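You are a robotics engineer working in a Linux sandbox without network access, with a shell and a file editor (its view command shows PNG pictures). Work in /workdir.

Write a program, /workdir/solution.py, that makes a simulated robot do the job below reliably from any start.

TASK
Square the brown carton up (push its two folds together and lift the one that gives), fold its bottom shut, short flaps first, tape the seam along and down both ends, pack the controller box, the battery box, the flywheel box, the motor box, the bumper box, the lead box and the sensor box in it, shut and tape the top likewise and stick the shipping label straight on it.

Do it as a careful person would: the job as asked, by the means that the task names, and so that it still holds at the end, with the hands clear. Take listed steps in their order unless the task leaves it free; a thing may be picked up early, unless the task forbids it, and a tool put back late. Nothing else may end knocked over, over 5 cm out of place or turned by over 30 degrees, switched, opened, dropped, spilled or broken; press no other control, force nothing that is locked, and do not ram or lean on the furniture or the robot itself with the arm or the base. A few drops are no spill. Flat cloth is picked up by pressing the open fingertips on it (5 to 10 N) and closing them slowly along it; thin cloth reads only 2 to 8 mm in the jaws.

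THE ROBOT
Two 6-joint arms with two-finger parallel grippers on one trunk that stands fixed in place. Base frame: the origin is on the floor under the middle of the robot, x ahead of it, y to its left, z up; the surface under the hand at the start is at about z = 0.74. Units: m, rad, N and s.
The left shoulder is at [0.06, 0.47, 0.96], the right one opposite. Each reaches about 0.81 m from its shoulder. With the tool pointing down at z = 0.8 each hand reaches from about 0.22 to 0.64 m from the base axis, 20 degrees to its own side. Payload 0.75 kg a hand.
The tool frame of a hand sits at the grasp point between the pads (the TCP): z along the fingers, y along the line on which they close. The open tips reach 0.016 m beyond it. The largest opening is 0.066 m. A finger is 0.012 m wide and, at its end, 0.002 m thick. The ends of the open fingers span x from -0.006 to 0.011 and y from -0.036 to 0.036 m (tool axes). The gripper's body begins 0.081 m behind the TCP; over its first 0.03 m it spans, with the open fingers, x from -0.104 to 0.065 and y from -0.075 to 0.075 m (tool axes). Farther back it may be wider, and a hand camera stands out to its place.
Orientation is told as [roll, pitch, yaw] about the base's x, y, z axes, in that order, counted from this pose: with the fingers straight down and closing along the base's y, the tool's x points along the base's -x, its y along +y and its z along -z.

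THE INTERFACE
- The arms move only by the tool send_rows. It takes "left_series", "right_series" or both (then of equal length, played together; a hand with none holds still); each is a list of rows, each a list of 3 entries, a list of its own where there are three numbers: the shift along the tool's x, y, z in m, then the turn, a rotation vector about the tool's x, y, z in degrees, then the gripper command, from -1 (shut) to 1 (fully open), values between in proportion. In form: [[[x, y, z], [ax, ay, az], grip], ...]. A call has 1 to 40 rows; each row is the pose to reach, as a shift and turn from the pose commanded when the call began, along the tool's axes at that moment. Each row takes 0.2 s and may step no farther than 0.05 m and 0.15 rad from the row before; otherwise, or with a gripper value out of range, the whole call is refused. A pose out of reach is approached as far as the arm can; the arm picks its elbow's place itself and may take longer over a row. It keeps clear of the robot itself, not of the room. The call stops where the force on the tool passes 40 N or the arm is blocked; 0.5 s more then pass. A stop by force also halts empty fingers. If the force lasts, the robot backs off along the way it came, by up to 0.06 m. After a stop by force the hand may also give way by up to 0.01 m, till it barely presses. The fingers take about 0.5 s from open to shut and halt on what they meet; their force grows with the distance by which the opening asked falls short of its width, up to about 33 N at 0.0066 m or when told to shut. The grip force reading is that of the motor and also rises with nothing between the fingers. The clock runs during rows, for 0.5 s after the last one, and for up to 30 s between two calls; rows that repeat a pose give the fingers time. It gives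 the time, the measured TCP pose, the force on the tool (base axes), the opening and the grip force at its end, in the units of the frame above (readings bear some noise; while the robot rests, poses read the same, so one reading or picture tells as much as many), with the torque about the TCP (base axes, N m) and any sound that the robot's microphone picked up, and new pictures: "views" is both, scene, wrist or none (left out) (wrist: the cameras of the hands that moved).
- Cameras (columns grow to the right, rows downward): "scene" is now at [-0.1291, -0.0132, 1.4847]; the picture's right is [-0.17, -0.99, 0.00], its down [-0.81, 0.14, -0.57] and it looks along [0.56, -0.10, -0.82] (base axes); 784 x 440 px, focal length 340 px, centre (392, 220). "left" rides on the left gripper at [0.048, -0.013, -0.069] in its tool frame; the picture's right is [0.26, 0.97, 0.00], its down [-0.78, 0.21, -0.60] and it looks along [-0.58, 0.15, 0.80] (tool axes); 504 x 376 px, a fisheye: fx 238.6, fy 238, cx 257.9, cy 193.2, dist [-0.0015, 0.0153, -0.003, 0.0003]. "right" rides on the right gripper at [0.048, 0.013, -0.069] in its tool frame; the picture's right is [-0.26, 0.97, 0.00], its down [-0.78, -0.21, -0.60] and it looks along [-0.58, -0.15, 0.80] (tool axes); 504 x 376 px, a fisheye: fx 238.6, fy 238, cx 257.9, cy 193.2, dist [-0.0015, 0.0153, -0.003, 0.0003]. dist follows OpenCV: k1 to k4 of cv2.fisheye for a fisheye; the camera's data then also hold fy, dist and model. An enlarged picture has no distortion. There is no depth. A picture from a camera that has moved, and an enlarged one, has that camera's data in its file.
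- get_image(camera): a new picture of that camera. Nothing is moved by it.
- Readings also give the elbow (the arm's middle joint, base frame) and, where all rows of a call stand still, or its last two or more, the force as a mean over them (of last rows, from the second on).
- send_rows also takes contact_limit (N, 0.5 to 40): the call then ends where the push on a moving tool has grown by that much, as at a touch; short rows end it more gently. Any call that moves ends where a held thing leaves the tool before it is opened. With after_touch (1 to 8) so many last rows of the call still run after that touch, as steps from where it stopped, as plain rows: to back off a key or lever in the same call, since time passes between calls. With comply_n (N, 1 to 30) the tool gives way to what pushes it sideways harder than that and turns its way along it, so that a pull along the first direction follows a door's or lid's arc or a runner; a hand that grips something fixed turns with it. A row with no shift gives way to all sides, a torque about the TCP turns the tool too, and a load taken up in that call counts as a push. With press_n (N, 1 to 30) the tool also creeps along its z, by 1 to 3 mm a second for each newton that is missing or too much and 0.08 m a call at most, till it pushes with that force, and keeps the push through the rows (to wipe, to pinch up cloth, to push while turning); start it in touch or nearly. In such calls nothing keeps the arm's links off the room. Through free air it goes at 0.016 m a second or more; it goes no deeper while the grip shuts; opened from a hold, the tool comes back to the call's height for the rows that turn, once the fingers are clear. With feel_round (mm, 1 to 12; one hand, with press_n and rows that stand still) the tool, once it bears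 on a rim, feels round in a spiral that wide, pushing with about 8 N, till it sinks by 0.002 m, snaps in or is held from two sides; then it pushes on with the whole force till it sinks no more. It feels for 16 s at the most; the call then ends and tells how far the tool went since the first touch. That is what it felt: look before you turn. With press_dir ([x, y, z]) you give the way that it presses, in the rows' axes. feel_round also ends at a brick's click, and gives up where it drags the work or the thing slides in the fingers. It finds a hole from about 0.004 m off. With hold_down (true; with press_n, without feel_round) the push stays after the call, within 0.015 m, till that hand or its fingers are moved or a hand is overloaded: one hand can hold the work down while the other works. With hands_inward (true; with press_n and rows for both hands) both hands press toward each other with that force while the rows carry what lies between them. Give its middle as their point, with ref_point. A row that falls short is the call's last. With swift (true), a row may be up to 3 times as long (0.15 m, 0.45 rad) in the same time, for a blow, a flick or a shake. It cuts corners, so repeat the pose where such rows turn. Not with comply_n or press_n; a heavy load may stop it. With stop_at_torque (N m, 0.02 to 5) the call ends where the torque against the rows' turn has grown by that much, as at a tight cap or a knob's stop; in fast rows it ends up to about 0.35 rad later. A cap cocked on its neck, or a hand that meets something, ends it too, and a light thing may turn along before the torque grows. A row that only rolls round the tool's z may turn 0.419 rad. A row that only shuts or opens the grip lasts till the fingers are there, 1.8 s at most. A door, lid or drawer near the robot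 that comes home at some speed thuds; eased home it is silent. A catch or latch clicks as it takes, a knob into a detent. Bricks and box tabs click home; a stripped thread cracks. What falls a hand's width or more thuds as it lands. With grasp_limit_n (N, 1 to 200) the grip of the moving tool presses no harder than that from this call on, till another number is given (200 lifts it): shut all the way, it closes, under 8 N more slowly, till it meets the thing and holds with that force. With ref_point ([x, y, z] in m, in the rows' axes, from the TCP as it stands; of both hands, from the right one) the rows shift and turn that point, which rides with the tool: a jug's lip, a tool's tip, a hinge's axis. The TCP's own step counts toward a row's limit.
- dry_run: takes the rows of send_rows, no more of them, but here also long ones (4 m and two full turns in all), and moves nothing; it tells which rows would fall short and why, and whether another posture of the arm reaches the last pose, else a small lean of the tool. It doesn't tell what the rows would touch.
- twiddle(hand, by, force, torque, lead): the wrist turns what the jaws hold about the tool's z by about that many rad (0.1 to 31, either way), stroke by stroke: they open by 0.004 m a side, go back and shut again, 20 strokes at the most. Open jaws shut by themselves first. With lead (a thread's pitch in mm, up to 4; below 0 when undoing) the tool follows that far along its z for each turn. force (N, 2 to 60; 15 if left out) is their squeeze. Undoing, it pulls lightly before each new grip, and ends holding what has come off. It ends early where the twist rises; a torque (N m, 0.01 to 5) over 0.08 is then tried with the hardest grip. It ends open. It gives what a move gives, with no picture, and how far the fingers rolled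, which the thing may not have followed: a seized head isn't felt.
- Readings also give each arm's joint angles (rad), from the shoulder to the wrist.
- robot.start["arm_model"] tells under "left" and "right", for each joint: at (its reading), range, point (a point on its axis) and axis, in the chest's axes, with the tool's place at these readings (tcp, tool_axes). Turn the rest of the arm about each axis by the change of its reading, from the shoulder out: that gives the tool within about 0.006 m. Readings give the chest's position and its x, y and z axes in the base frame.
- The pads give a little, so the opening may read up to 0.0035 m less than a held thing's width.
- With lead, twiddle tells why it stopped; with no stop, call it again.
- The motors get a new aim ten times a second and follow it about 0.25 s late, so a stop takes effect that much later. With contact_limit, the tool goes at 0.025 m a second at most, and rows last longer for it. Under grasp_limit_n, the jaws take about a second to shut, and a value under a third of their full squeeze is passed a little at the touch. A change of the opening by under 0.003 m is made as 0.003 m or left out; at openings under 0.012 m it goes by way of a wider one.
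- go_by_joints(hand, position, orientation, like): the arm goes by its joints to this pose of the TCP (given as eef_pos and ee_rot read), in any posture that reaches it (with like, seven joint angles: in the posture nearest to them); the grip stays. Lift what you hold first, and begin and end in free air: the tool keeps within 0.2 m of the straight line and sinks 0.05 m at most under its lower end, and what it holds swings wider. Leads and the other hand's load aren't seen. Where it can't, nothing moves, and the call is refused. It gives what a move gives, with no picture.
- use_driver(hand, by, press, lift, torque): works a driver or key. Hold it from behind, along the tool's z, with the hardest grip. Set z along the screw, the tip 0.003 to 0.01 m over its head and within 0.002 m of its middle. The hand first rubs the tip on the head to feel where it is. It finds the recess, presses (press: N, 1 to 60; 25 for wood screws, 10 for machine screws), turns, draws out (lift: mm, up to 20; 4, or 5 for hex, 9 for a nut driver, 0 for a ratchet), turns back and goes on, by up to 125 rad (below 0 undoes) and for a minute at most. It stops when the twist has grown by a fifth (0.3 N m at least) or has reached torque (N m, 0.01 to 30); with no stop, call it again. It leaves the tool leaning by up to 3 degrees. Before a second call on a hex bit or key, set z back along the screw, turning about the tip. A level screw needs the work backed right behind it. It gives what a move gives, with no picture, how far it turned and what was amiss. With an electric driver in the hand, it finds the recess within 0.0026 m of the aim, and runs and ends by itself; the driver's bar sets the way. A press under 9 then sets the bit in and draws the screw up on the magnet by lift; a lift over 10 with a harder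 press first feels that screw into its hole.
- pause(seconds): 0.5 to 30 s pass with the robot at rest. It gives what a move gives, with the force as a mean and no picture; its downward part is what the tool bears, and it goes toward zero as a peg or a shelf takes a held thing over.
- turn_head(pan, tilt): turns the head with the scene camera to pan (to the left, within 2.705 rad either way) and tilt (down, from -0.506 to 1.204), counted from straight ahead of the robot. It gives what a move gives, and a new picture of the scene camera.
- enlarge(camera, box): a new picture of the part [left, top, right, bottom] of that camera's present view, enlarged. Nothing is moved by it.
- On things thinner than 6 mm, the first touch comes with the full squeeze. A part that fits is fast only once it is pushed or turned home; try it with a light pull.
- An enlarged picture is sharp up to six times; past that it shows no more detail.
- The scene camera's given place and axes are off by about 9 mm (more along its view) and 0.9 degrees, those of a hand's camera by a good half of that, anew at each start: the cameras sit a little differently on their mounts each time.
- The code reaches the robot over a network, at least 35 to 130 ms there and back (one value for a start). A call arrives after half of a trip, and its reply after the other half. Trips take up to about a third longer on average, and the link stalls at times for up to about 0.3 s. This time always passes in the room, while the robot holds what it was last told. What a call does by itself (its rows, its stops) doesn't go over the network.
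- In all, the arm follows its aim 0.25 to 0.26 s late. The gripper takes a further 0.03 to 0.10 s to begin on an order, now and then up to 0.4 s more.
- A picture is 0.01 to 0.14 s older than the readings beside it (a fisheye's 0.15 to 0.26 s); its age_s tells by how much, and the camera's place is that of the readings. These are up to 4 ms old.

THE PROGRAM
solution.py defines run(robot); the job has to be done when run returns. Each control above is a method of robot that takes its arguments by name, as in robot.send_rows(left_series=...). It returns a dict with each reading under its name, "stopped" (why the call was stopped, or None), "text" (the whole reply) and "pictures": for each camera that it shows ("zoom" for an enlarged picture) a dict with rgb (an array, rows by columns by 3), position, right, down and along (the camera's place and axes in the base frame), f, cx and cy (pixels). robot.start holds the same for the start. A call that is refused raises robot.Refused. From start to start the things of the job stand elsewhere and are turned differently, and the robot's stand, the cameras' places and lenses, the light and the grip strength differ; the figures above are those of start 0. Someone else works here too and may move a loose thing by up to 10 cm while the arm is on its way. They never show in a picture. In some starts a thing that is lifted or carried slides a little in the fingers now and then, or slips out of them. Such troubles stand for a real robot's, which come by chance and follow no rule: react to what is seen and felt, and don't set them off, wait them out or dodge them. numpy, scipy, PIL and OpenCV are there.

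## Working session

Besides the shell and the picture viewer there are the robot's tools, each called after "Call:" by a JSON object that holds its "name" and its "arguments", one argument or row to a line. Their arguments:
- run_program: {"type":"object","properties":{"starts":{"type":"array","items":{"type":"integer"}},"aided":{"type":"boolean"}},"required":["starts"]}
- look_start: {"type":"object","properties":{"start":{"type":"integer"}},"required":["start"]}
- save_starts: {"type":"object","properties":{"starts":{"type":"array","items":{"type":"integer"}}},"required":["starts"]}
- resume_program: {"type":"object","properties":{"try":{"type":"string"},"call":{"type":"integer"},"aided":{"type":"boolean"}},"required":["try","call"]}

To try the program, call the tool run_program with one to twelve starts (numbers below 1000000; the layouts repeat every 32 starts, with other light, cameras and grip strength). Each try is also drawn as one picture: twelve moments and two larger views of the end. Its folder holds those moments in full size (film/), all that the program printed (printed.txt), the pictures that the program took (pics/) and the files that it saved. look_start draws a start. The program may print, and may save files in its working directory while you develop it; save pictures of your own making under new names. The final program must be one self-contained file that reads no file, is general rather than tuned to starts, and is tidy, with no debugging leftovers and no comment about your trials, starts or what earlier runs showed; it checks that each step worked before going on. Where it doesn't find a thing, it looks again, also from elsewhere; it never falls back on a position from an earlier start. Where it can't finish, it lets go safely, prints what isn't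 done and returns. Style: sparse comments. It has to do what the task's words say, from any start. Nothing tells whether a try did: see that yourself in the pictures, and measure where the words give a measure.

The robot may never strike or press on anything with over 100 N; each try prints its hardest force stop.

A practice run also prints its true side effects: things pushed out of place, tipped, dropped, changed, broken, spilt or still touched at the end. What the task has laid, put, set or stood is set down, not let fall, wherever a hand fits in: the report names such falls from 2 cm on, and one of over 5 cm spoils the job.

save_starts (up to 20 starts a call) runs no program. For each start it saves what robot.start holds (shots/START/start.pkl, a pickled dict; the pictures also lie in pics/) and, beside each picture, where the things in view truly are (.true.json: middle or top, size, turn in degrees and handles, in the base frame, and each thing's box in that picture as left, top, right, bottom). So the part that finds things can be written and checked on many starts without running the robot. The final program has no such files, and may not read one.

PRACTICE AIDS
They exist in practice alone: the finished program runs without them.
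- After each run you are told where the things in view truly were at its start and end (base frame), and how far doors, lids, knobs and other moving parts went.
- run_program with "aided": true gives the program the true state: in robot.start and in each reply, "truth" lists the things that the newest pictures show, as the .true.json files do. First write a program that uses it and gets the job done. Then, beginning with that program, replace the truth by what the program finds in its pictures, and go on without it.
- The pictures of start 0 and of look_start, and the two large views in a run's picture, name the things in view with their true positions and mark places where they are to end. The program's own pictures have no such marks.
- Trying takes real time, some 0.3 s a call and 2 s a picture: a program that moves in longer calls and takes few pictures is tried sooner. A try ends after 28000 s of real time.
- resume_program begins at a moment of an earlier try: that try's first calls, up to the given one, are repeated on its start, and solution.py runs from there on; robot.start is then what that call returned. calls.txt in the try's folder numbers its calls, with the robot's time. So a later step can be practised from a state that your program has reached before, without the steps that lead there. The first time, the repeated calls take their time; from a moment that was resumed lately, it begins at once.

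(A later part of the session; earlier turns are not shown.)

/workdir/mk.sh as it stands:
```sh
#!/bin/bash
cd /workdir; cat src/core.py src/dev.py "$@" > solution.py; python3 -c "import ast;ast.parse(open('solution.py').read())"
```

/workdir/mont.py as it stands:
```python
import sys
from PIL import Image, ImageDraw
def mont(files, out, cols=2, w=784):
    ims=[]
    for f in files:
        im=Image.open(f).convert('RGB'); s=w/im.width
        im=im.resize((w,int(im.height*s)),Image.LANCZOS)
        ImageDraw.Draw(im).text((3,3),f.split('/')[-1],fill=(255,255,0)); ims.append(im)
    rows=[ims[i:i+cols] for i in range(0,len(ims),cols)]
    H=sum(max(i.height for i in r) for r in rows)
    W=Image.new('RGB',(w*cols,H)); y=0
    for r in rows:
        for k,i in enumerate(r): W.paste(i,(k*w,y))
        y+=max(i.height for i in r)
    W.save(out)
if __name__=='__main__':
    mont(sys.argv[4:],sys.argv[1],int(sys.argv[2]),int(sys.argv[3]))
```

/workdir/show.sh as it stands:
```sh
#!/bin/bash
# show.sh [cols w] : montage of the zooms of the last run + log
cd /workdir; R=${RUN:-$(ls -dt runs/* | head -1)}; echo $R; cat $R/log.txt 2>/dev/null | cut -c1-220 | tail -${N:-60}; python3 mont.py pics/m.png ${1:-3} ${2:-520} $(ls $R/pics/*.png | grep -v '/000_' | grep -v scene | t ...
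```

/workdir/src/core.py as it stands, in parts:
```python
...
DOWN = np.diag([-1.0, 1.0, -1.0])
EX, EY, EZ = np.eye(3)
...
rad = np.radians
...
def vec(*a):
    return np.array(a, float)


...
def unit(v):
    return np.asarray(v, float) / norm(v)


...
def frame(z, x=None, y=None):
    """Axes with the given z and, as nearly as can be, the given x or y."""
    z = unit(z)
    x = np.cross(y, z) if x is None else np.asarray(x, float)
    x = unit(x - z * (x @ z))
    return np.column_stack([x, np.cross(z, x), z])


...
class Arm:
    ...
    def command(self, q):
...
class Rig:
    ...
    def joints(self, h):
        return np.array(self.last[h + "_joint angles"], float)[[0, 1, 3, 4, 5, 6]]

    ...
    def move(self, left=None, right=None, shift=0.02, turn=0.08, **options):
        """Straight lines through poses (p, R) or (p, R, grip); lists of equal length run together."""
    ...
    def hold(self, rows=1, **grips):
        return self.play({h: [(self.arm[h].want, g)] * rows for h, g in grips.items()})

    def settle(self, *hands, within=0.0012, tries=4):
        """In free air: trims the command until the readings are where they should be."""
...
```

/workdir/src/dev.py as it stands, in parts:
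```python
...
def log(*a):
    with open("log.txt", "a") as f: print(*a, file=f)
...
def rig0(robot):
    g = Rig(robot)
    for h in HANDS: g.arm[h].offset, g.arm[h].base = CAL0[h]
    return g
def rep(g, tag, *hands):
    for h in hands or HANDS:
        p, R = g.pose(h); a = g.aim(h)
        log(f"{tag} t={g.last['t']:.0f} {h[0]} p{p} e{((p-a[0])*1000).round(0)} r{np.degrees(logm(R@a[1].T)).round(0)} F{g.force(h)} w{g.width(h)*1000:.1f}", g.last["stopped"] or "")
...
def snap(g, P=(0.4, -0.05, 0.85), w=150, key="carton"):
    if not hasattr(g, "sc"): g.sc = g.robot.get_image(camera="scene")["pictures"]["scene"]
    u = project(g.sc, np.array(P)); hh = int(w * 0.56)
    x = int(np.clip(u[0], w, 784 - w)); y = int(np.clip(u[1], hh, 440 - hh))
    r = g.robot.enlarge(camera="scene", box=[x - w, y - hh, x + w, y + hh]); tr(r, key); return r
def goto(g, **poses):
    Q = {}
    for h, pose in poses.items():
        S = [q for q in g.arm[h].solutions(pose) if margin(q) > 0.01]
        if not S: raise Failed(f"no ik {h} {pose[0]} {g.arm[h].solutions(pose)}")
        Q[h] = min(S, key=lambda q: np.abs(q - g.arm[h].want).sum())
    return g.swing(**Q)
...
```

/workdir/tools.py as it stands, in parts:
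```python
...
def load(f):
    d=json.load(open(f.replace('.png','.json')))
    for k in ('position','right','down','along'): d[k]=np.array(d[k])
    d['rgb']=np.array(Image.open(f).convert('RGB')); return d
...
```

```bash
cd /workdir && cat src/core.py && cat src/dev.py
```

```text
import numpy as np
import cv2
from scipy.ndimage import gaussian_filter, map_coordinates
from scipy.optimize import least_squares
from scipy.spatial.transform import Rotation

HANDS = ("left", "right")
SIDE = {"left": -1.0, "right": 1.0}
TABLE = 0.74
TIP = 0.016
DOWN = np.diag([-1.0, 1.0, -1.0])
EX, EY, EZ = np.eye(3)
LIMITS = np.array([[-3.054, 3.054], [-1.815, 1.2217], [0.035, 3.106],
                   [-3.054, 3.054], [-1.832, 2.199], [-3.054, 3.054]])
rad = np.radians


class Failed(Exception):
    pass


def vec(*a):
    return np.array(a, float)


def norm(v):
    return float(np.linalg.norm(v))


def unit(v):
    return np.asarray(v, float) / norm(v)


def wrap(a, period=2 * np.pi):
    return (a + period / 2) % period - period / 2


def expm(v):
    return cv2.Rodrigues(np.array(v, float))[0]


def logm(R):
    return Rotation.from_matrix(R).as_rotvec()


def rot_y(a):
    c, s = np.cos(a), np.sin(a)
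    return np.array([[c, 0, s], [0, 1, 0], [-s, 0, c]])


def rot_z(a):
    c, s = np.cos(a), np.sin(a)
    return np.array([[c, -s, 0], [s, c, 0], [0, 0, 1]])


def frame(z, x=None, y=None):
    """Axes with the given z and, as nearly as can be, the given x or y."""
    z = unit(z)
    x = np.cross(y, z) if x is None else np.asarray(x, float)
    x = unit(x - z * (x @ z))
    return np.column_stack([x, np.cross(z, x), z])


def blend(a, b, t):
    return a[0] + (b[0] - a[0]) * t, a[1] @ expm(logm(a[1].T @ b[1]) * t)


# ---------------------------------------------------------------- kinematics

def shoulder(h):
    return vec(0.06, -0.47 * SIDE[h], 0.96)


def fk(h, q):
    """TCP, tool axes, elbow and wrist centre at the joint angles q."""
    s = SIDE[h]
    A = rot_z(s * q[0])
    elbow = shoulder(h) + A @ rot_y(q[1]) @ vec(0.06, 0, 0.3)
    B = A @ rot_y(q[1] + q[2])
    wrist = elbow + 0.3 * B[:, 2]
    R = B @ rot_z(s * q[3]) @ rot_y(q[4]) @ rot_z(s * q[5])
    return wrist + 0.1997 * R[:, 2], R, elbow, wrist


def ik(h, p, R):
    s = SIDE[h]
    d = p - 0.1997 * R[:, 2] - shoulder(h)
    upper, fore, crank = np.hypot(0.06, 0.3), 0.3, np.arctan(0.2)
    c = (d @ d - upper ** 2 - fore ** 2) / (2 * upper * fore)
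    if abs(c) > 1:
        return []
    bend, heading = np.arccos(c), np.arctan2(d[1], d[0])
    lean = (np.arctan2(np.hypot(d[0], d[1]), d[2]) - crank
            - np.arctan2(fore * np.sin(bend), upper + fore * np.cos(bend)))
    M = (rot_z(heading) @ rot_y(lean + bend + crank)).T @ R
    a, b, g = np.arctan2(M[1, 2], M[0, 2]), np.arccos(np.clip(M[2, 2], -1, 1)), np.arctan2(M[2, 1], -M[2, 0])
    arm = (s * heading, lean, bend + crank)
    return [vec(*arm, s * a, b, s * g), vec(*arm, wrap(s * a + np.pi), -b, wrap(s * g + np.pi))]


def margin(q):
    return float(np.min(np.minimum(q - LIMITS[:, 0], LIMITS[:, 1] - q)))


def jacobian(h, q):
    p, R, elbow, wrist = fk(h, q)
    s = SIDE[h]
    pitch = rot_z(s * q[0]) @ EY
    fore = unit(wrist - elbow)
    axes = [s * EZ, pitch, pitch, s * fore, expm(fore * s * q[3]) @ pitch, s * R[:, 2]]
    points = [shoulder(h), shoulder(h), elbow, wrist, wrist, wrist]
    return np.array([np.r_[np.cross(a, p - o), a] for a, o in zip(axes, points)]).T


def shoulder_load(h, q):
    p, R, elbow, wrist = fk(h, q)
    out = rot_z(SIDE[h] * q[0]) @ EX
    reach = [(x - shoulder(h)) @ out for x in (elbow, wrist, wrist + 0.08 * R[:, 2])]
    return 9.81 * (0.93 * reach[0] + 0.45 * reach[1] + 0.8 * reach[2])


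class Arm:
    """One arm: its calibration, and the model of its friction that turns wanted angles into commands."""

    def __init__(self, name, q):
        self.name = name
        self.offset = np.zeros(6)
        self.base = np.zeros(3)
        self.mount = np.zeros(6)
        self.want = q.copy()
        self.sent = q.copy()
        self.way = np.zeros(6)
        self.trim = np.zeros(6)
        self.grip = 1.0

    def pose(self, q):
        p, R = fk(self.name, q + self.offset)[:2]
        return p + self.base, R

    def solutions(self, pose):
        return [q - self.offset for q in ik(self.name, pose[0] - self.base, pose[1])]

    def solve(self, pose, near):
        found = self.solutions(pose)
        if not found:
            return None
        found = [near + wrap(q - near) for q in found]
        return min(found, key=lambda q: np.abs(q - near).sum())

    def command(self, q):
        self.way = np.clip(self.way + (q - self.want) / 0.004, -1, 1)
        self.want = q.copy()
        load = shoulder_load(self.name, q)
        friction = vec(0.0035, 0.004 + 0.002 * abs(load), 0.009, 0.007, 0.0045, 0.005)
        sag = vec(0, 0.0033 * load, 0.004, 0, 0.001, 0)
        return np.clip(q + friction * self.way - sag + self.trim, LIMITS[:, 0] + 0.004, LIMITS[:, 1] - 0.004)


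class Rig:
    """Moves the arms in true (calibrated) coordinates."""

    def __init__(self, robot):
        self.robot = robot
        self.last = robot.start
        self.arm = {h: Arm(h, self.joints(h)) for h in HANDS}

    def joints(self, h):
        return np.array(self.last[h + "_joint angles"], float)[[0, 1, 3, 4, 5, 6]]

    def pose(self, h):
        return self.arm[h].pose(self.joints(h))

    def aim(self, h):
        return self.arm[h].pose(self.arm[h].want)

    def width(self, h):
        return self.last[h + "_grip_width"]

    def force(self, h):
        return np.array(self.last[h + "_force"], float)

    def play(self, tracks, **options):
        """Sends rows; tracks gives for each hand a list of (joint angles, grip). False if the robot stopped."""
        rows = {h: [] for h in tracks}
        before = {h: self.arm[h].sent for h in tracks}
        for step in zip(*tracks.values()):
            after = {h: self.arm[h].command(q) for h, (q, _) in zip(tracks, step)}
            parts = max(self.steps(h, before[h], after[h], 0.045, 0.135, 1) for h in tracks)
            for h, (q, grip) in zip(tracks, step):
                rows[h] += [(before[h] + (after[h] - before[h]) * k / parts, grip) for k in range(1, parts + 1)]
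            before = after
        for i in range(0, len(next(iter(rows.values()))), 40):
            series = {}
            for h in tracks:
                p0, R0 = fk(h, self.arm[h].sent)[:2]
                series[h + "_series"] = []
                for q, grip in rows[h][i:i + 40]:
                    p, R = fk(h, q)[:2]
                    series[h + "_series"].append([(R0.T @ (p - p0)).tolist(),
                                                  np.degrees(logm(R0.T @ R)).tolist(), float(grip)])
                    self.arm[h].sent, self.arm[h].grip = q, grip
            self.last = self.robot.send_rows(**series, **options)
            if self.last["stopped"]:
                for h in tracks:
                    arm = self.arm[h]
                    arm.want, arm.way, arm.trim = self.joints(h), np.zeros(6), np.zeros(6)
                    arm.sent = arm.command(arm.want)
                return False
        return True

    @staticmethod
    def steps(h, qa, qb, shift, turn, samples=12):
        poses = [fk(h, qa + (qb - qa) * k / samples) for k in range(samples + 1)]
        worst = max(max(norm(a[0] - b[0]) / shift, norm(logm(a[1].T @ b[1])) / turn) for a, b in zip(poses, poses[1:]))
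        return max(1, int(np.ceil(samples * worst)))

    def swing(self, shift=0.035, turn=0.11, **goals):
        """Straight in the joints to these angles."""
        n = max(self.steps(h, self.arm[h].want, q, shift, turn) for h, q in goals.items()) + 2
        ease = [t - np.sin(2 * np.pi * t) / (4 * np.pi) for t in np.arange(1, n + 1) / n]
        return self.play({h: [(self.arm[h].want + (q - self.arm[h].want) * t, self.arm[h].grip) for t in ease]
                          for h, q in goals.items()})

    def move(self, left=None, right=None, shift=0.02, turn=0.08, **options):
        """Straight lines through poses (p, R) or (p, R, grip); lists of equal length run together."""
        paths = {h: w if isinstance(w, list) else [w] for h, w in zip(HANDS, (left, right)) if w is not None}
        at = {h: self.aim(h) for h in paths}
        state = {h: (self.arm[h].want, self.arm[h].grip) for h in paths}
        tracks = {h: [] for h in paths}
        for leg in zip(*paths.values()):
            n = max(max(norm(to[0] - at[h][0]) / shift, norm(logm(at[h][1].T @ to[1])) / turn) for h, to in zip(paths, leg))
            n = max(1, int(np.ceil(n)))
            for h, to in zip(paths, leg):
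                q, grip = state[h]
                goal = to[2] if len(to) > 2 else grip
                for k in range(1, n + 1):
                    q = self.arm[h].solve(blend(at[h], to, k / n), q)
                    if q is None or margin(q) < 0:
                        raise Failed(f"the {h} hand cannot reach {np.round(to[0], 3)}")
                    tracks[h].append((q, grip + (goal - grip) * k / n))
                at[h], state[h] = to[:2], (q, goal)
        return self.play(tracks, **options)

    def hold(self, rows=1, **grips):
        return self.play({h: [(self.arm[h].want, g)] * rows for h, g in grips.items()})

    def settle(self, *hands, within=0.0012, tries=4):
        """In free air: trims the command until the readings are where they should be."""
        for _ in range(tries):
            off = [h for h in hands if norm(self.pose(h)[0] - self.aim(h)[0]) > within
                   or norm(logm(self.pose(h)[1].T @ self.aim(h)[1])) > 0.012]
            if not off:
                return
            for h in off:
                arm = self.arm[h]
                error = arm.want - self.joints(h)
                back = (error * arm.way < 0) & (np.abs(error) > 0.002)
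                arm.trim = np.clip(arm.trim + np.where(back, 0.0, error), -0.08, 0.08)
                arm.way = np.where(back, arm.way + np.sign(error) * 1.2, arm.way)
            self.hold(**{h: self.arm[h].grip for h in off})


# ---------------------------------------------------------------- cameras

def project(pic, P):
    d = np.asarray(P, float) - pic["position"]
    x, y, z = d @ pic["right"], d @ pic["down"], d @ pic["along"]
    if pic.get("model") == "fisheye":
        r = np.hypot(x, y) + 1e-12
        t, k = np.arctan2(r, z), pic["dist"]
        t = t * (1 + k[0] * t ** 2 + k[1] * t ** 4 + k[2] * t ** 6 + k[3] * t ** 8)
        return np.stack([pic["cx"] + pic["f"] * t * x / r, pic["cy"] + pic["fy"] * t * y / r], -1)
    return np.stack([pic["cx"] + pic["f"] * x / z, pic["cy"] + pic["f"] * y / z], -1)

# ---- dev helpers
import json, pickle
np.set_printoptions(precision=3, suppress=True, linewidth=170)
def log(*a):
    with open("log.txt", "a") as f: print(*a, file=f)
CAL0 = {"left": (rad([0.6,0.7,-0.6,-3.4,-0.9,-1.4]), vec(-0.009,-0.005,0)), "right": (rad([0.5,-0.1,0.2,-0.7,-0.7,-2.6]), vec(0,-0.001,0.002))}
def rig0(robot):
    g = Rig(robot)
    for h in HANDS: g.arm[h].offset, g.arm[h].base = CAL0[h]
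    return g
def rep(g, tag, *hands):
    for h in hands or HANDS:
        p, R = g.pose(h); a = g.aim(h)
        log(f"{tag} t={g.last['t']:.0f} {h[0]} p{p} e{((p-a[0])*1000).round(0)} r{np.degrees(logm(R@a[1].T)).round(0)} F{g.force(h)} w{g.width(h)*1000:.1f}", g.last["stopped"] or "")
def tr(r, key="carton"):
    out = []
    for t in r.get("truth", []):
        if key in t["name"]:
            n = t["name"].replace("brown carton ", "").replace(" flap", "").replace("bottom", "b").replace("top", "t")
            if "now" in t: out.append(f"{n}={t['now']:.0f}")
            elif "inside" not in n: out.append(f"{n}:{t.get('top', t.get('centre'))} y{t.get('yaw')} t{t.get('tilt')}")
    log("   T", "; ".join(sorted(out)))
def snap(g, P=(0.4, -0.05, 0.85), w=150, key="carton"):
    if not hasattr(g, "sc"): g.sc = g.robot.get_image(camera="scene")["pictures"]["scene"]
    u = project(g.sc, np.array(P)); hh = int(w * 0.56)
    x = int(np.clip(u[0], w, 784 - w)); y = int(np.clip(u[1], hh, 440 - hh))
    r = g.robot.enlarge(camera="scene", box=[x - w, y - hh, x + w, y + hh]); tr(r, key); return r
def goto(g, **poses):
    Q = {}
    for h, pose in poses.items():
        S = [q for q in g.arm[h].solutions(pose) if margin(q) > 0.01]
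        if not S: raise Failed(f"no ik {h} {pose[0]} {g.arm[h].solutions(pose)}")
        Q[h] = min(S, key=lambda q: np.abs(q - g.arm[h].want).sum())
    return g.swing(**Q)
def tipat(p, R, *grip): return (p - TIP * R[:, 2], R, *grip)
def save(g, name):
    pickle.dump({h: g.arm[h].__dict__ for h in HANDS}, open(f"{name}.pkl", "wb"))
```

```bash
cd /workdir && cat exp/e5.py && cat exp/e7.py
```

```text
def run(robot):
    g = rig0(robot)
    g.last = robot.turn_head(pan=0, tilt=0.85)
    a = rad(-94.4); u = vec(np.cos(a), np.sin(a), 0); v = vec(-u[1], u[0], 0)
    o = vec(0.402, -0.029, TABLE) - 0.12 * u
    def tool(h, lean):
        # lean > 0: the hand leans outward
        z = -EZ * np.cos(lean) - SIDE[h] * u * np.sin(lean)
        return frame(z, x=-v)
    L = tool("left", rad(20)); Rr = tool("right", rad(20))
    g.hold(left=-1, right=-1)
    goto(g, left=tipat(o - 0.012 * u + 0.08 * EZ, L), right=tipat(o + 0.425 * u + 0.08 * EZ, Rr))
    g.settle(*HANDS); rep(g, "above")
    g.move(left=tipat(o - 0.012 * u + 0.008 * EZ, L), right=tipat(o + 0.425 * u + 0.008 * EZ, Rr), shift=0.01); rep(g, "down")
    g.settle(*HANDS); rep(g, "down")
    g.move(left=tipat(o - 0.010 * u - 0.002 * EZ, L), right=tipat(o + 0.422 * u + 0.001 * EZ, Rr), shift=0.003); rep(g, "table")
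    snap(g)
    g.move(left=tipat(o - 0.002 * u - 0.002 * EZ, L), right=tipat(o + 0.405 * u + 0.001 * EZ, Rr), shift=0.003); rep(g, "push")
    snap(g)
    def fold(al): return o + u * (0.24 + 0.17 * np.cos(al)) + EZ * (0.17 * np.sin(al))
    for als in ([6, 10], [15, 20, 25, 30], [40, 50, 60], [70, 80, 90], [100, 110]):
        Lw = []; Rw = []
        for al in als:
            Rr = tool("right", rad(np.interp(al, [0, 30, 110], [20, 20, -10])))
            face = unit(-Rr[:, 2] * np.cos(rad(22)) - np.cross(v, Rr[:, 2]) * np.sin(rad(22)) * np.sign(np.cross(v, Rr[:, 2]) @ u))
            Rw.append(tipat(fold(rad(al)) - 0.005 * u - face * np.interp(al, [0, 30, 60], [0.006, 0.012, 0.025]), Rr))
            L = tool("left", rad(np.interp(al, [0, 60, 110], [20, 20, 45])))
            z = np.interp(al, [0, 60, 90], [-0.002, 0.002, 0.025])
            Lw.append(tipat(o + u * (-0.002 + max(z, 0) * min(0, 1 / np.tan(rad(al)))) + z * EZ, L))
        g.move(left=Lw, right=Rw, shift=0.006); rep(g, f"a{al}"); snap(g)
    p, R = g.aim("right")
    g.move(right=[(p + 0.06 * u + 0.02 * EZ, R), (p + 0.16 * u + 0.03 * EZ, R)], shift=0.008); rep(g, "off"); snap(g)
    robot.pause(seconds=10); snap(g)
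def run(robot):
    g = rig0(robot)
    g.last = robot.turn_head(pan=0, tilt=0.85)
    def T(n): return [t for t in g.last["truth"] if t["name"] == "brown carton " + n][0]
    def tool(h, lean, pl):
        z = -EZ * np.cos(lean) - SIDE[h] * u * np.sin(lean)
        return frame(z, x=-v) if pl == "y" else frame(z, x=-SIDE[h] * u)
    g.hold(left=-1, right=-1)
    for pl, ll, zl, pr, lr, zr, tilt in [("y", 38, -3, "y", -15, 2, 3), ("y", 38, -3, "y", 0, 2, 3), ("y", 30, 3, "y", -10, 2, 3), ("y", 30, 3, "y", 30, 9, 2),  ("y", 30, -3, "y", 30, 9, 2),
            ("x", 28, 0, "y", -15, 2, 3), ("x", 28, 0, "y", 0, 2, 3), ("x", 28, 0, "x", 28, 7, 2), ("x", 22, 0, "x", 22, 7, 2), ("x", 28, 0, "x", -10, 2, 3)]:
        t = T("inside"); a = rad(t["yaw"]); u = vec(np.cos(a), np.sin(a), 0); v = vec(-u[1], u[0], 0)
        o = vec(*t["top"][:2], TABLE) + 0.045 * v - 0.12 * u
        L = tool("left", rad(ll), pl); Rr = tool("right", rad(lr), pr)
        up = dict(left=tipat(o - 0.014 * u + 0.05 * EZ, L), right=tipat(o + 0.428 * u + 0.05 * EZ, Rr))
        goto(g, **up)
        g.move(left=tipat(o - 0.014 * u + 0.007 * EZ, L), right=tipat(o + 0.428 * u + max(zr, 4) * 0.001 * EZ, Rr), shift=0.01)
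        g.settle(*HANDS)
        def go(d, tl):
            e = u * np.cos(rad(tl)) + EZ * np.sin(rad(tl))
            return g.move(left=tipat(o + (d * 0.5 - 0.004) * u + zl * 0.001 * EZ, L), right=tipat(o + (0.416 - d * 0.5) * e + zr * 0.001 * EZ, Rr), shift=0.004)
        go(-0.012, 0); go(0.008, 0); go(0.012, tilt)
        out = []
        for d in np.arange(0.012, 0.07, 0.006):
            ok = go(d, tilt)
            al = T("left wall")["now"]
            out.append(f"{g.force('left')[1]:.0f}/{al:.1f}/{T('back wall')['pivot'][2]*1000-750:.0f}")
            if al > 4 or not ok or g.force('left')[1] > 25: break
        log(pl, ll, zl, pr, lr, zr, tilt, " ".join(out), (g.pose("left")[0] + TIP * g.pose("left")[1][:, 2])[2].round(4))
        go(0.012, tilt); go(0.008, 0); go(-0.02, 0)
        g.move(**up)
```

View /workdir/start0/pics/000_scene.png

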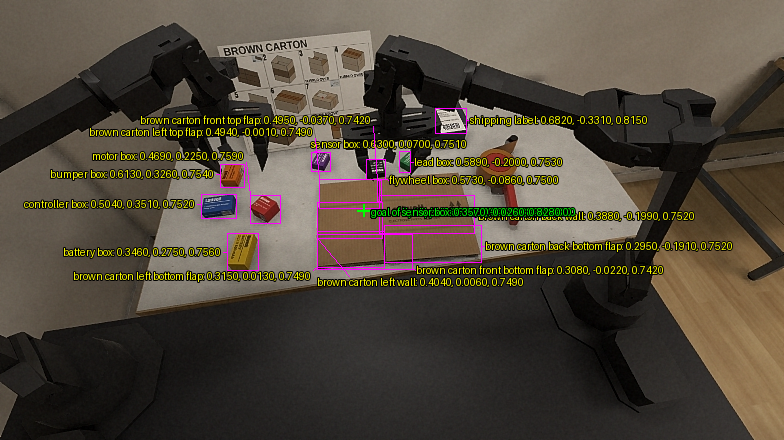

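```bash
cd /workdir && cat runs/008_start0/log.txt | cut -c1-420 | head -40; cat shots/0/*.true.json 2>/dev/null | head -0; ls shots/0 shots/0/pics; python3 - <<'E'
import json,glob
f=glob.glob('shots/0/pics/*scene*.true.json')[0]
for t in json.load(open(f)) if isinstance(json.load(open(f)),list) else json.load(open(f)).get('things'): print(t)
E
```

```text
down t=11 l p[0.411 0.107 0.761] e[-1.  0. -2.] r[0. 0. 0.] F[ 1.5 -0.1 -1.4] w0.0 
down t=11 r p[ 0.38  -0.31   0.775] e[-0.  0. -1.] r[ 0.  0. -0.] F[ 2.   0.6 -1.3] w66.0 
table t=12 l p[0.412 0.103 0.754] e[-0. -2.  2.] r[-0.  0.  0.] F[-4.3  3.7  4.1] w0.0 
table t=12 r p[ 0.382 -0.308  0.771] e[ 2. -1.  5.] r[ 0.  0. -0.] F[-11.9 -11.6  20.1] w66.0 
push t=14 l p[0.415 0.098 0.755] e[3. 5. 2.] r[ 1. -0.  0.] F[-6.3 11.7  8.4] w0.0 
push t=14 r p[ 0.39  -0.291  0.771] e[  8. -11.   5.] r[-0. -1. -1.] F[-10.2 -18.8  15.8] w66.0 
   T back t=0; back wall=178; brown carton:[0.402, -0.027, 0.742] y-94.0 t0; left b=0; left t=0; left wall=2; right b=-0
a10 t=16 l p[0.415 0.097 0.756] e[4. 4. 3.] r[ 1. -0.  0.] F[-6.8 12.8  8.8] w0.0 
a10 t=16 r p[ 0.386 -0.288  0.784] e[  3. -12.  -4.] r[-1. -0. -0.] F[  1.7 -12.9  -2.5] w66.0 
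   T back t=0; back wall=178; brown carton:[0.401, -0.026, 0.746] y-95.0 t2; left b=0; left t=0; left wall=2; right b=-0
a30 t=19 l p[0.415 0.096 0.755] e[4. 3. 2.] r[ 0. -0. -0.] F[-2.9  7.1  5.9] w0.0 
a30 t=19 r p[ 0.384 -0.259  0.835] e[-1. -3. -2.] r[-0.  1.  0.] F[ 0.6 -1.7 -2.1] w66.0 
   T back b=0; back t=0; back wall=178; brown carton:[0.401, -0.026, 0.767] y-95.0 t12; left t=0; left wall=2; right b=-0
a60 t=23 l p[0.415 0.096 0.755] e[4. 3. 2.] r[ 0. -0.  0.] F[-3.7 10.4  8.9] w0.0 
a60 t=23 r p[ 0.399 -0.209  0.881] e[ 10. -14.   4.] r[-1. -2. -1.] F[ -3.  -19.1   5.6] w66.0 
   T back b=0; back t=0; back wall=178; brown carton:[0.405, -0.021, 0.788] y-94.0 t23; left t=0; left wall=2; right b=-0
a90 t=25 l p[0.419 0.107 0.754] e[0. 0. 0.] r[0. 0. 0.] F[-2.4  1.6  0.5] w0.0 stopped in row 10 (right hand): the force on the tool passed its limit at 40 N (the readings are from after the stop); the commanded pose is now the measured one
a90 t=25 r p[ 0.423 -0.19   0.906] e[0. 0. 0.] r[0. 0. 0.] F[1.2 1.3 0. ] w66.0 stopped in row 10 (right hand): the force on the tool passed its limit at 40 N (the readings are from after the stop); the commanded pose is now the measured one
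   T back b=0; back t=0; back wall=178; brown carton:[0.413, -0.008, 0.795] y-91.0 t26; left t=0; left wall=2; right b=-0
a100 t=28 l p[0.42  0.109 0.754] e[0. 0. 0.] r[0. 0. 0.] F[-2.8 -0.1  4.5] w0.0 stopped in row 9 (right hand): the force on the tool passed its limit at 40 N (the readings are from after the stop); the commanded pose is now the measured one
a100 t=28 r p[ 0.436 -0.188  0.909] e[0. 0. 0.] r[0. 0. 0.] F[ 1.9 -0.5 -0.7] w66.0 stopped in row 9 (right hand): the force on the tool passed its limit at 40 N (the readings are from after the stop); the commanded pose is now the measured one
a130 t=31 l p[0.422 0.116 0.754] e[ 2.  7. -1.] r[1. 1. 0.] F[-3.1  3.4  2.5] w0.0 stopped in row 15 (right hand): the force on the tool passed its limit at 40 N (the readings are from after the stop); the commanded pose is now the measured one
a130 t=31 r p[ 0.441 -0.167  0.905] e[0. 0. 0.] r[0. 0. 0.] F[ 1.7 -2.   1.4] w66.0 stopped in row 15 (right hand): the force on the tool passed its limit at 40 N (the readings are from after the stop); the commanded pose is now the measured one
   T back b=0; back t=0; back wall=148; brown carton:[0.42, -0.009, 0.775] y-89.0 t16; left t=0; left wall=32; right b=-0
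top150 t=37 r p[ 0.4   -0.101  0.864] e[ 5. 18. 33.] r[ 5. -2. -0.] F[-5.  -7.8 17.3] w66.4 
   T back t=0; back wall=178; left b=0; left t=0; left wall=2; right b=-0; right wall=2
back t=40 r p[ 0.394 -0.114  0.892] e[-2. -1. -5.] r[-0.  0.  0.] F[ 3.7  1.7 -1.2] w66.0 
   T back t=0; back wall=169; left b=0; left t=0; left wall=11; right b=-0; right wall=11
back t=42 r p[ 0.386 -0.182  0.889] e[-4. -0. -4.] r[-0.  0.  0.] F[ 3.7  1.5 -1.9] w66.0 
   T back wall=177; brown carton:[0.409, 0.117, 0.742] y-96.0 t0; front b=0; front t=-0; left b=0; left t=0; left wall=3
again t=46 r p[ 0.394 -0.115  0.867] e[-1.  0. -2.] r[ 0.  0. -0.] F[-3.2 -2.1  0.2] w66.0 
   T back t=0; back wall=177; brown carton:[0.409, 0.117, 0.742] y-96.0 t0; front t=-0; left b=0; left t=0; left wall=3
top150 t=48 r p[ 0.393 -0.118  0.829] e[-2.  1. -2.] r[-0.  0. -0.] F[-2.7 -2.2  1.4] w66.0 
   T back b=0; back t=0; back wall=177; brown carton:[0.409, 0.117, 0.742] y-96.0 t0; left t=0; left wall=3; right b=0
back t=72 r p[ 0.392 -0.113  0.893] e[-3.  0. -4.] r[-0.  1. -0.] F[ 3.   2.5 -0.6] w66.0 
   T back wall=177; brown carton:[0.409, 0.117, 0.742] y-96.0 t0; front b=0; front t=-0; left b=0; left t=0; left wall=3
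back t=74 r p[ 0.387 -0.182  0.888] e[-3. -0. -5.] r[-0.  1.  0.] F[ 2.3  1.6 -0.1] w66.0 
   T back wall=177; brown carton:[0.409, 0.117, 0.742] y-96.0 t0; front b=0; front t=-0; left b=0; left t=0; left wall=3
again t=78 r p[ 0.394 -0.115  0.866] e[-2.  0. -2.] r[ 0.  0. -0.] F[-2.5 -1.4  0.7] w66.0 
   T back t=0; back wall=177; brown carton:[0.409, 0.117, 0.742] y-96.0 t0; front t=-0; left b=0; left t=0; left wall=3
shots/0:
pics
start.pkl

shots/0/pics:
000_left.json
000_left.png
000_left.true.json
000_right.json
000_right.png
000_right.true.json
000_scene.json
000_scene.png
000_scene.true.json
{'name': 'controller box', 'centre': [0.504, 0.351, 0.752], 'size': [0.078, 0.052, 0.024], 'yaw': -90.0, 'tilt': 0, 'foot_top_z': [0.74, 0.764], 'box': [201, 194, 236, 218]}
{'name': 'brown carton inside', 'top': [0.357, -0.026, 0.828], 'size': [0.228, 0.158], 'yaw': -94.0}
{'name': 'battery box', 'centre': [0.346, 0.275, 0.756], 'size': [0.088, 0.042, 0.032], 'yaw': 169.0, 'tilt': 0, 'foot_top_z': [0.74, 0.772], 'box': [227, 233, 258, 270]}
{'name': 'flywheel box', 'centre': [0.573, -0.086, 0.75], 'size': [0.056, 0.056, 0.02], 'yaw': 89.0, 'tilt': 0, 'foot_top_z': [0.74, 0.76], 'box': [366, 159, 385, 179]}
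{'name': 'motor box', 'centre': [0.469, 0.225, 0.759], 'size': [0.05, 0.05, 0.038], 'yaw': -131.0, 'tilt': 0, 'foot_top_z': [0.74, 0.778], 'box': [250, 195, 280, 223]}
{'name': 'bumper box', 'centre': [0.613, 0.326, 0.754], 'size': [0.064, 0.044, 0.028], 'yaw': -10.0, 'tilt': 0, 'foot_top_z': [0.74, 0.768], 'box': [220, 164, 244, 187]}
{'name': 'lead box', 'centre': [0.589, -0.2, 0.753], 'size': [0.07, 0.04, 0.026], 'yaw': 131.0, 'tilt': 0, 'foot_top_z': [0.74, 0.766], 'box': [399, 151, 410, 172]}
{'name': 'sensor box', 'centre': [0.63, 0.07, 0.751], 'size': [0.052, 0.038, 0.022], 'yaw': 156.0, 'tilt': 0, 'foot_top_z': [0.74, 0.762], 'box': [311, 152, 330, 171]}
{'name': 'shipping label', 'centre': [0.682, -0.331, 0.815], 'size': [0.076, 0.114, 0.0], 'yaw': -88.0, 'tilt': 0, 'foot_top_z': [0.814, 0.816], 'box': [435, 108, 466, 133]}
{'name': 'brown carton front bottom flap', 'centre': [0.308, -0.022, 0.742], 'handles': [[0.276, 0.02, 0.742]], 'moves': 'turns', 'axis': [0.08, 1.0, 0.0], 'pivot': [0.351, -0.025, 0.742], 'now': 0.0, 'shut_open': [90.0, 0.0], 'box': [317, 234, 412, 269]}
{'name': 'brown carton back bottom flap', 'centre': [0.295, -0.191, 0.752], 'handles': [[0.257, -0.228, 0.752]], 'moves': 'turns', 'axis': [-0.08, -1.0, 0.0], 'pivot': [0.338, -0.195, 0.752], 'now': 0.0, 'shut_open': [90.0, 0.0], 'box': [384, 225, 481, 262]}
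{'name': 'brown carton left bottom flap', 'centre': [0.315, 0.013, 0.749], 'handles': [[0.278, -0.012, 0.75]], 'moves': 'turns', 'axis': [-0.08, -1.0, 0.03], 'pivot': [0.358, 0.009, 0.749], 'now': 0.0, 'shut_open': [90.0, 0.0], 'box': [317, 231, 384, 267]}
{'name': 'brown carton back wall', 'centre': [0.388, -0.199, 0.752], 'moves': 'turns', 'axis': [-1.0, 0.08, 0.0], 'pivot': [0.379, -0.318, 0.75], 'now': 178.0, 'shut_open': [90.0, 0.0], 'box': [379, 195, 474, 233]}
{'name': 'brown carton left wall', 'centre': [0.404, 0.006, 0.749], 'moves': 'turns', 'axis': [-1.0, 0.08, 0.0], 'pivot': [0.398, -0.079, 0.75], 'now': 2.0, 'shut_open': [90.0, 0.0], 'box': [317, 202, 382, 238]}
{'name': 'brown carton left top flap', 'centre': [0.494, -0.001, 0.749], 'handles': [[0.529, -0.004, 0.749]], 'moves': 'turns', 'axis': [0.08, 1.0, -0.03], 'pivot': [0.451, 0.002, 0.749], 'now': 0.0, 'shut_open': [90.0, 0.0], 'box': [319, 179, 379, 208]}
{'name': 'brown carton front top flap', 'centre': [0.495, -0.037, 0.742], 'handles': [[0.53, -0.039, 0.742]], 'moves': 'turns', 'axis': [-0.08, -1.0, 0.0], 'pivot': [0.452, -0.033, 0.742], 'now': 0.0, 'shut_open': [90.0, 0.0], 'box': [377, 180, 381, 201]}
```

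```bash
cd /workdir && ls pics | head -50; ls runs/00[2-5]_start0/pics | head -100; cat tools.py | head -40
```

```text
all0.png
all1.png
m.png
m2.png
runs/002_start0/pics:
000_left.json
000_left.png
000_right.json
000_right.png
000_scene.json
000_scene.png
001_zoom.json
001_zoom.png
002_zoom.json
002_zoom.png
003_zoom.json
003_zoom.png
004_zoom.json
004_zoom.png
005_zoom.json
005_zoom.png
006_zoom.json
006_zoom.png
007_zoom.json
007_zoom.png
008_zoom.json
008_zoom.png
009_scene.json
009_scene.png

runs/003_start0/pics:
000_left.json
000_left.png
000_right.json
000_right.png
000_scene.json
000_scene.png
002_scene.json
002_scene.png
003_zoom.json
003_zoom.png
004_zoom.json
004_zoom.png
005_right.json
005_right.png
006_zoom.json
006_zoom.png
007_right.json
007_right.png
008_zoom.json
008_zoom.png
009_right.json
009_right.png
010_zoom.json
010_zoom.png
011_right.json
011_right.png
013_zoom.json
013_zoom.png
014_right.json
014_right.png
015_zoom.json
015_zoom.png
016_right.json
016_right.png
017_zoom.json
017_zoom.png
018_right.json
018_right.png
020_zoom.json
020_zoom.png
021_left.json
021_left.png
022_zoom.json
022_zoom.png

runs/004_start0/pics:
000_left.json
000_left.png
000_right.json
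000_right.png
000_scene.json
000_scene.png
003_zoom.json
003_zoom.png
006_zoom.json
006_zoom.png
008_zoom.json
008_zoom.png
011_zoom.json
011_zoom.png
013_zoom.json
013_zoom.png
016_zoom.json
016_zoom.png
018_zoom.json
018_zoom.png
021_zoom.json
021_zoom.png
023_zoom.json
023_zoom.png

runs/005_start0/pics:
000_left.json
exec(open('/workdir/src/base0.py').read())
from PIL import Image
def load(f):
    d=json.load(open(f.replace('.png','.json')))
    for k in ('position','right','down','along'): d[k]=np.array(d[k])
    d['rgb']=np.array(Image.open(f).convert('RGB')); return d
def ortho(pic,z,x0,x1,y0,y1,s):
    xs=np.arange(x1,x0,-s); ys=np.arange(y1,y0,-s)
    X,Y=np.meshgrid(xs,ys,indexing='ij'); uv=project(pic,np.stack([X,Y,X*0+z],-1)).astype(np.float32)
    im=cv2.remap(pic['rgb'],uv[...,0]-.5,uv[...,1]-.5,cv2.INTER_CUBIC)
    for x in np.arange(np.ceil(x0*50)/50,x1,0.02):
        r=int(round((x1-x)/s)); im[r:r+1,::6]=(0,255,255); cv2.putText(im,f'{x:.2f}',(0,r),0,0.35,(0,255,255))
    for y in np.arange(np.ceil(y0*50)/50,y1,0.02):
        c=int(round((y1-y)/s)); im[::6,c:c+1]=(0,255,255); cv2.putText(im,f'{y:.2f}'[1:] if y<0 else f'{y:.2f}',(c,10),0,0.3,(0,255,255))
    return im
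```

```bash
cd /workdir && python3 mont.py pics/m.png 4 400 runs/002_start0/pics/00[1-8]_zoom.png runs/003_start0/pics/00[579]_right.png runs/003_start0/pics/011_right.png; grep -n -i "gun\|tape" runs/003_start0/printed.txt | head -5
```

```text
(no output)
```

View /workdir/pics/m.png

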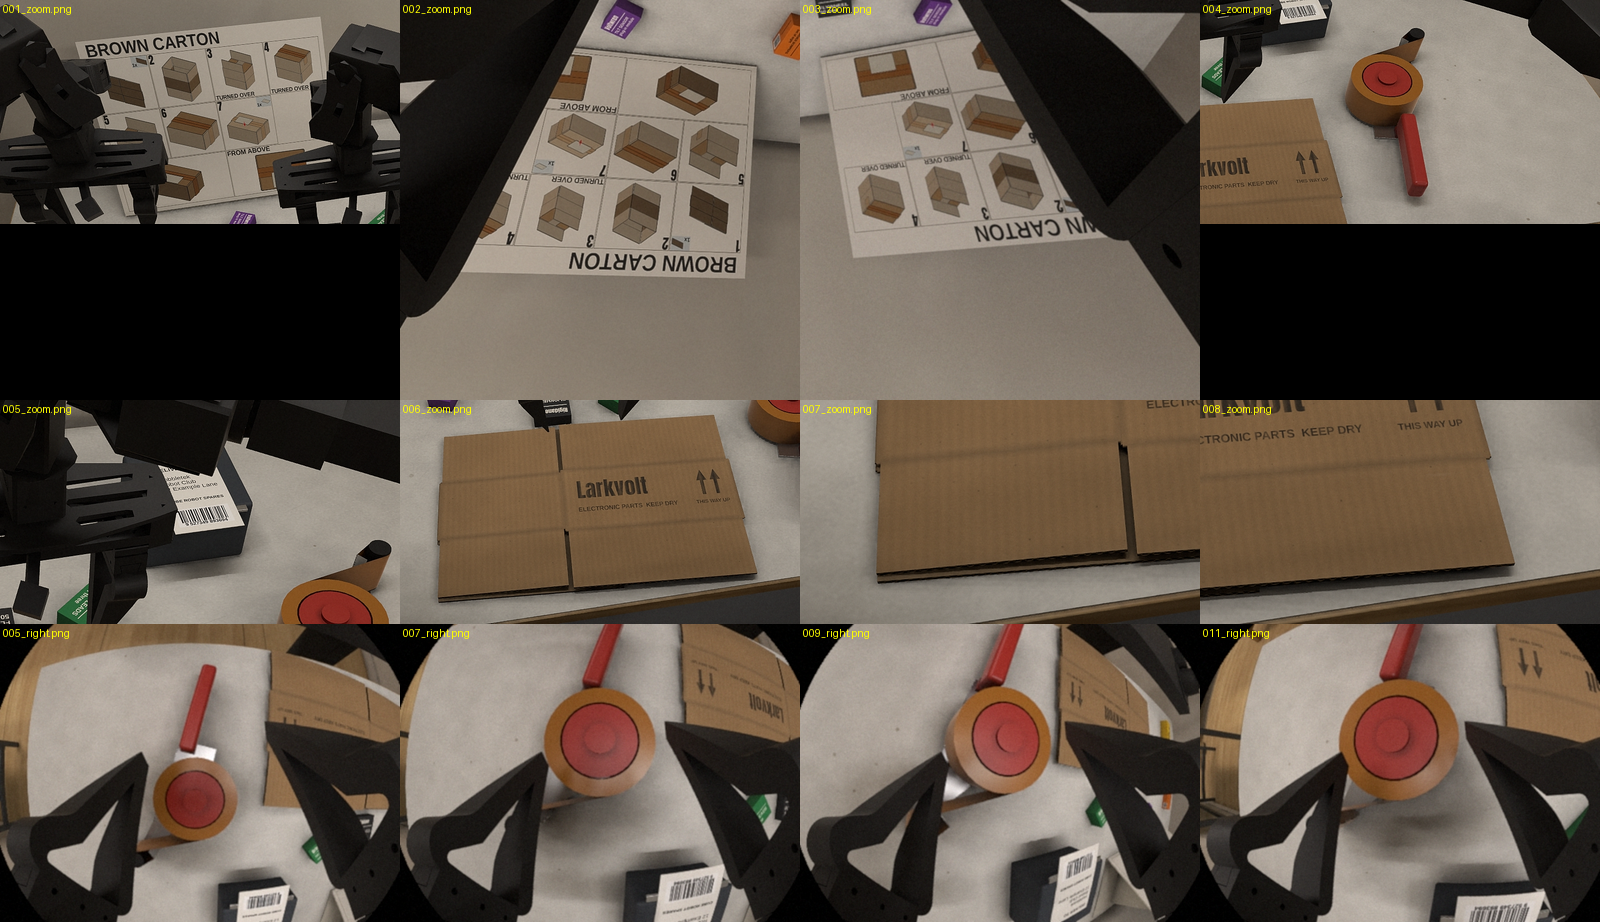

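```bash
cd /workdir && python3 - <<'E'
import json,glob
for s in range(16):
  for f in glob.glob(f'shots/{s}/pics/*.true.json'):
    d=json.load(open(f)); d=d if isinstance(d,list) else d['things']
    x=[t for t in d if 'tape' in t['name']]
    if x: print(s,{k:v for k,v in x[0].items() if k not in('box','name','size','tilt','foot_top_z')}); break
E
python3 - <<'E'
import re
s=open('/workdir/src/core.py').read()
s=s.replace("""                    arm.sent = arm.command(arm.want)
""","""                    arm.sent = arm.want.copy()
""")
open('/workdir/src/core.py','w').write(s)
E
```

```text
(no output)
```

```bash
cd /workdir && grep -l "tape gun" -r runs --include=* | head; grep -h "tape gun" -r runs/003_start0/*.txt | head -3 | cut -c1-600; python3 - <<'E'
import pickle
d=pickle.load(open('/workdir/runs/006_start0/data.pkl','rb'))
print(type(d), d.keys() if isinstance(d,dict) else len(d))
t=d['truth'] if isinstance(d,dict) and 'truth' in d else None
if t:
  for x in t:
    if 'tape' in x['name']: print(x)
E
```

```text
runs/004_start0/printed.txt
<class 'dict'> dict_keys(['truth', 'scene', 'zoom', 'shots'])Traceback (most recent call last):
  File "<stdin>", line 7, in <module>
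TypeError: string indices must be integers, not 'str'
```

```bash
cd /workdir && grep -h "tape gun" runs/004_start0/printed.txt | head -2 | cut -c1-700; cat > exp/e8.py <<'E'
def run(robot):
    g = rig0(robot)
    g.last = robot.turn_head(pan=-0.3, tilt=0.85)
    a = rad(-13); u = vec(np.cos(a), np.sin(a), 0); v = vec(-u[1], u[0], 0)
    o = vec(0.367, -0.428, 0.769)
    R = frame(-EZ, x=-u)
    p = o + 0.04 * u
    goto(g, right=(p + 0.12 * EZ, R), left=(vec(0.33, 0.3, 1.0), DOWN))
    g.move(right=(p + 0.04 * EZ, R)); g.settle("right")
    g.move(right=(p - 0.005 * EZ, R), shift=0.01); g.settle("right"); rep(g, "at", "right")
    snap(g, p + 0.08 * u, 80, "gun"); log([t for t in g.last["truth"] if "gun" in t["name"]])
    g.hold(3, right=-1); rep(g, "shut", "right")
    g.move(right=(p + 0.03 * EZ, R), shift=0.005); g.settle("right"); rep(g, "lift", "right"); snap(g, p + 0.08 * u, 80, "gun")
    g.move(right=(p + 0.2 * EZ, R), shift=0.02); g.settle("right"); rep(g, "lift", "right"); snap(g, p + 0.08 * u + 0.2 * EZ, 80, "gun")
    r = robot.get_image(camera="right")
    rr = unit(vec(0.63, 0.78, 0)); t = np.cross(EZ, rr)
    for psi in (30, 90, 120):
        ug = -(t * np.cos(rad(psi)) + EZ * np.sin(rad(psi)))
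        R = frame(rr, x=-ug)
        P = vec(0.4, -0.15, 1.12)
        goto(g, right=(P, R)); g.settle("right"); rep(g, f"psi{psi}", "right"); snap(g, P + 0.1 * ug, 130, "gun"); log(g.joints("right"), g.last["right_ft_torque"])
    r = robot.get_image(camera="right")
E
./mk.sh exp/e8.py
```

```text
{'red tape gun': {'name': 'red tape gun', 'centre': [0.462, -0.432, 0.769], 'size': [0.307, 0.125, 0.058], 'yaw': -13.0, 'tilt': 0, 'foot_top_z': [0.74, 0.798], 'handles': [[0.367, -0.428, 0.769]]}, 'label feeder': {'name': 'label feeder', 'centre': [0.707, -0.33, 0.777], 'size': [0.12, 0.118, 0.075], 'yaw': -88.0, 'tilt': 0, 'foot_top_z': [0.74, 0.815]}}
```

Call:
{"name": "run_program", "arguments": {
  "starts": [0],
  "aided": true
}}

```text
start 0: the program ran to its end; ended at 44 s after 44 calls; force stops 0; side effects: sp gun is still touched; picture: runs/012_start0/film.png
truly, at the start (base frame, m): controller box middle [0.504, 0.351, 0.752], turned -90.0 degrees; brown carton inside top [0.357, -0.026, 0.828], turned -94.0 degrees; battery box middle [0.346, 0.275, 0.756], turned 169.0 degrees; flywheel box middle [0.573, -0.086, 0.75], turned 89.0 degrees; motor box middle [0.469, 0.225, 0.759], turned -131.0 degrees; bumper box middle [0.613, 0.326, 0.754], turned -10.0 degrees; lead box middle [0.589, -0.2, 0.753], turned 131.0 degrees; sensor box middle [0.63, 0.07, 0.751], turned 156.0 degrees; shipping label middle [0.682, -0.331, 0.815], turned -88.0 degrees; brown carton front bottom flap middle [0.308, -0.022, 0.742], turned to 0.0 degrees (shut 90.0, open 0.0); brown carton back bottom flap middle [0.295, -0.191, 0.752], turned to 0.0 degrees (shut 90.0, open 0.0); brown carton left bottom flap middle [0.315, 0.013, 0.749], turned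 to 0.0 degrees (shut 90.0, open 0.0); brown carton back wall middle [0.388, -0.199, 0.752], turned to 178.0 degrees (shut 90.0, open 0.0); brown carton left wall middle [0.404, 0.006, 0.749], turned to 2.0 degrees (shut 90.0, open 0.0); brown carton left top flap middle [0.494, -0.001, 0.749], turned to 0.0 degrees (shut 90.0, open 0.0); brown carton front top flap middle [0.495, -0.037, 0.742], turned to 0.0 degrees (shut 90.0, open 0.0)
truly, at the end (base frame, m): controller box middle [0.504, 0.351, 0.752], turned -90.0 degrees; brown carton inside top [0.357, -0.026, 0.828], turned -94.0 degrees; battery box middle [0.346, 0.275, 0.756], turned 169.0 degrees; flywheel box middle [0.573, -0.086, 0.75], turned 89.0 degrees; motor box middle [0.469, 0.225, 0.759], turned -131.0 degrees; bumper box middle [0.613, 0.326, 0.754], turned -10.0 degrees; lead box middle [0.589, -0.2, 0.753], turned 131.0 degrees; sensor box middle [0.63, 0.07, 0.751], turned 156.0 degrees; shipping label middle [0.682, -0.331, 0.815], turned -88.0 degrees; red tape gun middle [0.411, -0.119, 1.064], turned 85.0 degrees; brown carton back wall middle [0.388, -0.199, 0.752], turned to 178.0 degrees (shut 90.0, open 0.0); brown carton back top flap middle [0.482, -0.206, 0.752], turned to 0.0 degrees (shut 90.0, open 0.0); brown carton back bottom flap middle [0.295, -0.191, 0.752], turned to 0.0 degrees (shut 90.0, open 0.0); brown carton left bottom flap middle [0.315, 0.013, 0.749], turned to 0.0 degrees (shut 90.0, open 0.0); brown carton left wall middle [0.404, 0.006, 0.749], turned to 2.0 degrees (shut 90.0, open 0.0); brown carton front top flap middle [0.495, -0.037, 0.742], turned to 0.0 degrees (shut 90.0, open 0.0)
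truly, parts that move: brown carton front bottom flap turns from 90 (shut) to 0 (open) degrees: 0 at the start, 0 to 0 on the way, 0 at the end; brown carton back bottom flap turns from 90 (shut) to 0 (open) degrees: 0 at the start, 0 to 0 on the way, 0 at the end; brown carton left bottom flap turns from 90 (shut) to 0 (open) degrees: 0 at the start, 0 to 0 on the way, 0 at the end; brown carton back wall turns from 90 (shut) to 0 (open) degrees: 178 at the start, 178 to 178 on the way, 178 at the end; brown carton left wall turns from 90 (shut) to 0 (open) degrees: 2 at the start, 2 to 2 on the way, 2 at the end; brown carton left top flap turns from 90 (shut) to 0 (open) degrees: 0 at the start, 0 to 0 on the way, 0 at the end; brown carton front top flap turns from 90 (shut) to 0 (open) degrees: 0 at the start, 0 to 0 on the way, 0 at the end; brown carton back top flap turns from 90 (shut) to 0 (open) degrees: 0 at the start, 0 to 0 on the way, 0 at the end
```

```bash
cd /workdir && ./show.sh 3 520
```

```text
runs/012_start0
at t=14 r p[ 0.406 -0.437  0.763] e[-0.  0. -1.] r[ 0.  0. -0.] F[-0.2 -1.  -2.8] w66.0 
   T red tape gun:[0.462, -0.432, 0.769] y-13.0 t0
[{'name': 'red tape gun', 'centre': [0.462, -0.432, 0.769], 'size': [0.307, 0.125, 0.058], 'yaw': -13.0, 'tilt': 0, 'foot_top_z': [0.74, 0.798], 'handles': [[0.367, -0.428, 0.769]]}]
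shut t=16 r p[ 0.406 -0.438  0.763] e[-0. -1. -1.] r[-0.  0.  0.] F[0.8 0.1 0.4] w21.7 
lift t=21 r p[ 0.407 -0.437  0.8  ] e[ 1. -0.  1.] r[ 0. -0. -0.] F[-1.6 -0.5 -2.7] w21.7 
   T red tape gun:[0.465, -0.434, 0.794] y-14.0 t11
lift t=26 r p[ 0.407 -0.436  0.969] e[ 1.  1. -0.] r[ 0. -0.  0.] F[ 4.1  0.3 -3.7] w21.7 
   T red tape gun:[0.46, -0.432, 0.934] y-14.0 t37
psi30 t=35 r p[ 0.401 -0.152  1.123] e[ 1. -2.  3.] r[ 0. -0. -0.] F[-0.8 -0.2 -5.1] w21.7 
   T red tape gun:[0.464, -0.162, 1.109] y2.0 t108
[ 0.644 -0.166  2.246  2.702  0.578 -0.611] [0.01, 0.37, -0.01]
psi90 t=41 r p[ 0.4   -0.151  1.119] e[-0. -1. -1.] r[-0. -0. -0.] F[-1.2 -1.2 -4.7] w21.7 
   T red tape gun:[0.434, -0.138, 1.065] y51.0 t127
[ 0.648 -0.166  2.251  2.705  0.572  0.429] [-0.11, 0.19, 0.03]
psi120 t=44 r p[ 0.399 -0.15   1.12 ] e[-1. -0. -0.] r[-0. -0.  0.] F[-2.1 -1.3 -4.2] w21.7 
   T red tape gun:[0.411, -0.119, 1.064] y85.0 t121
[ 0.649 -0.166  2.25   2.698  0.572  0.958] [-0.32, 0.12, -0.02]
```

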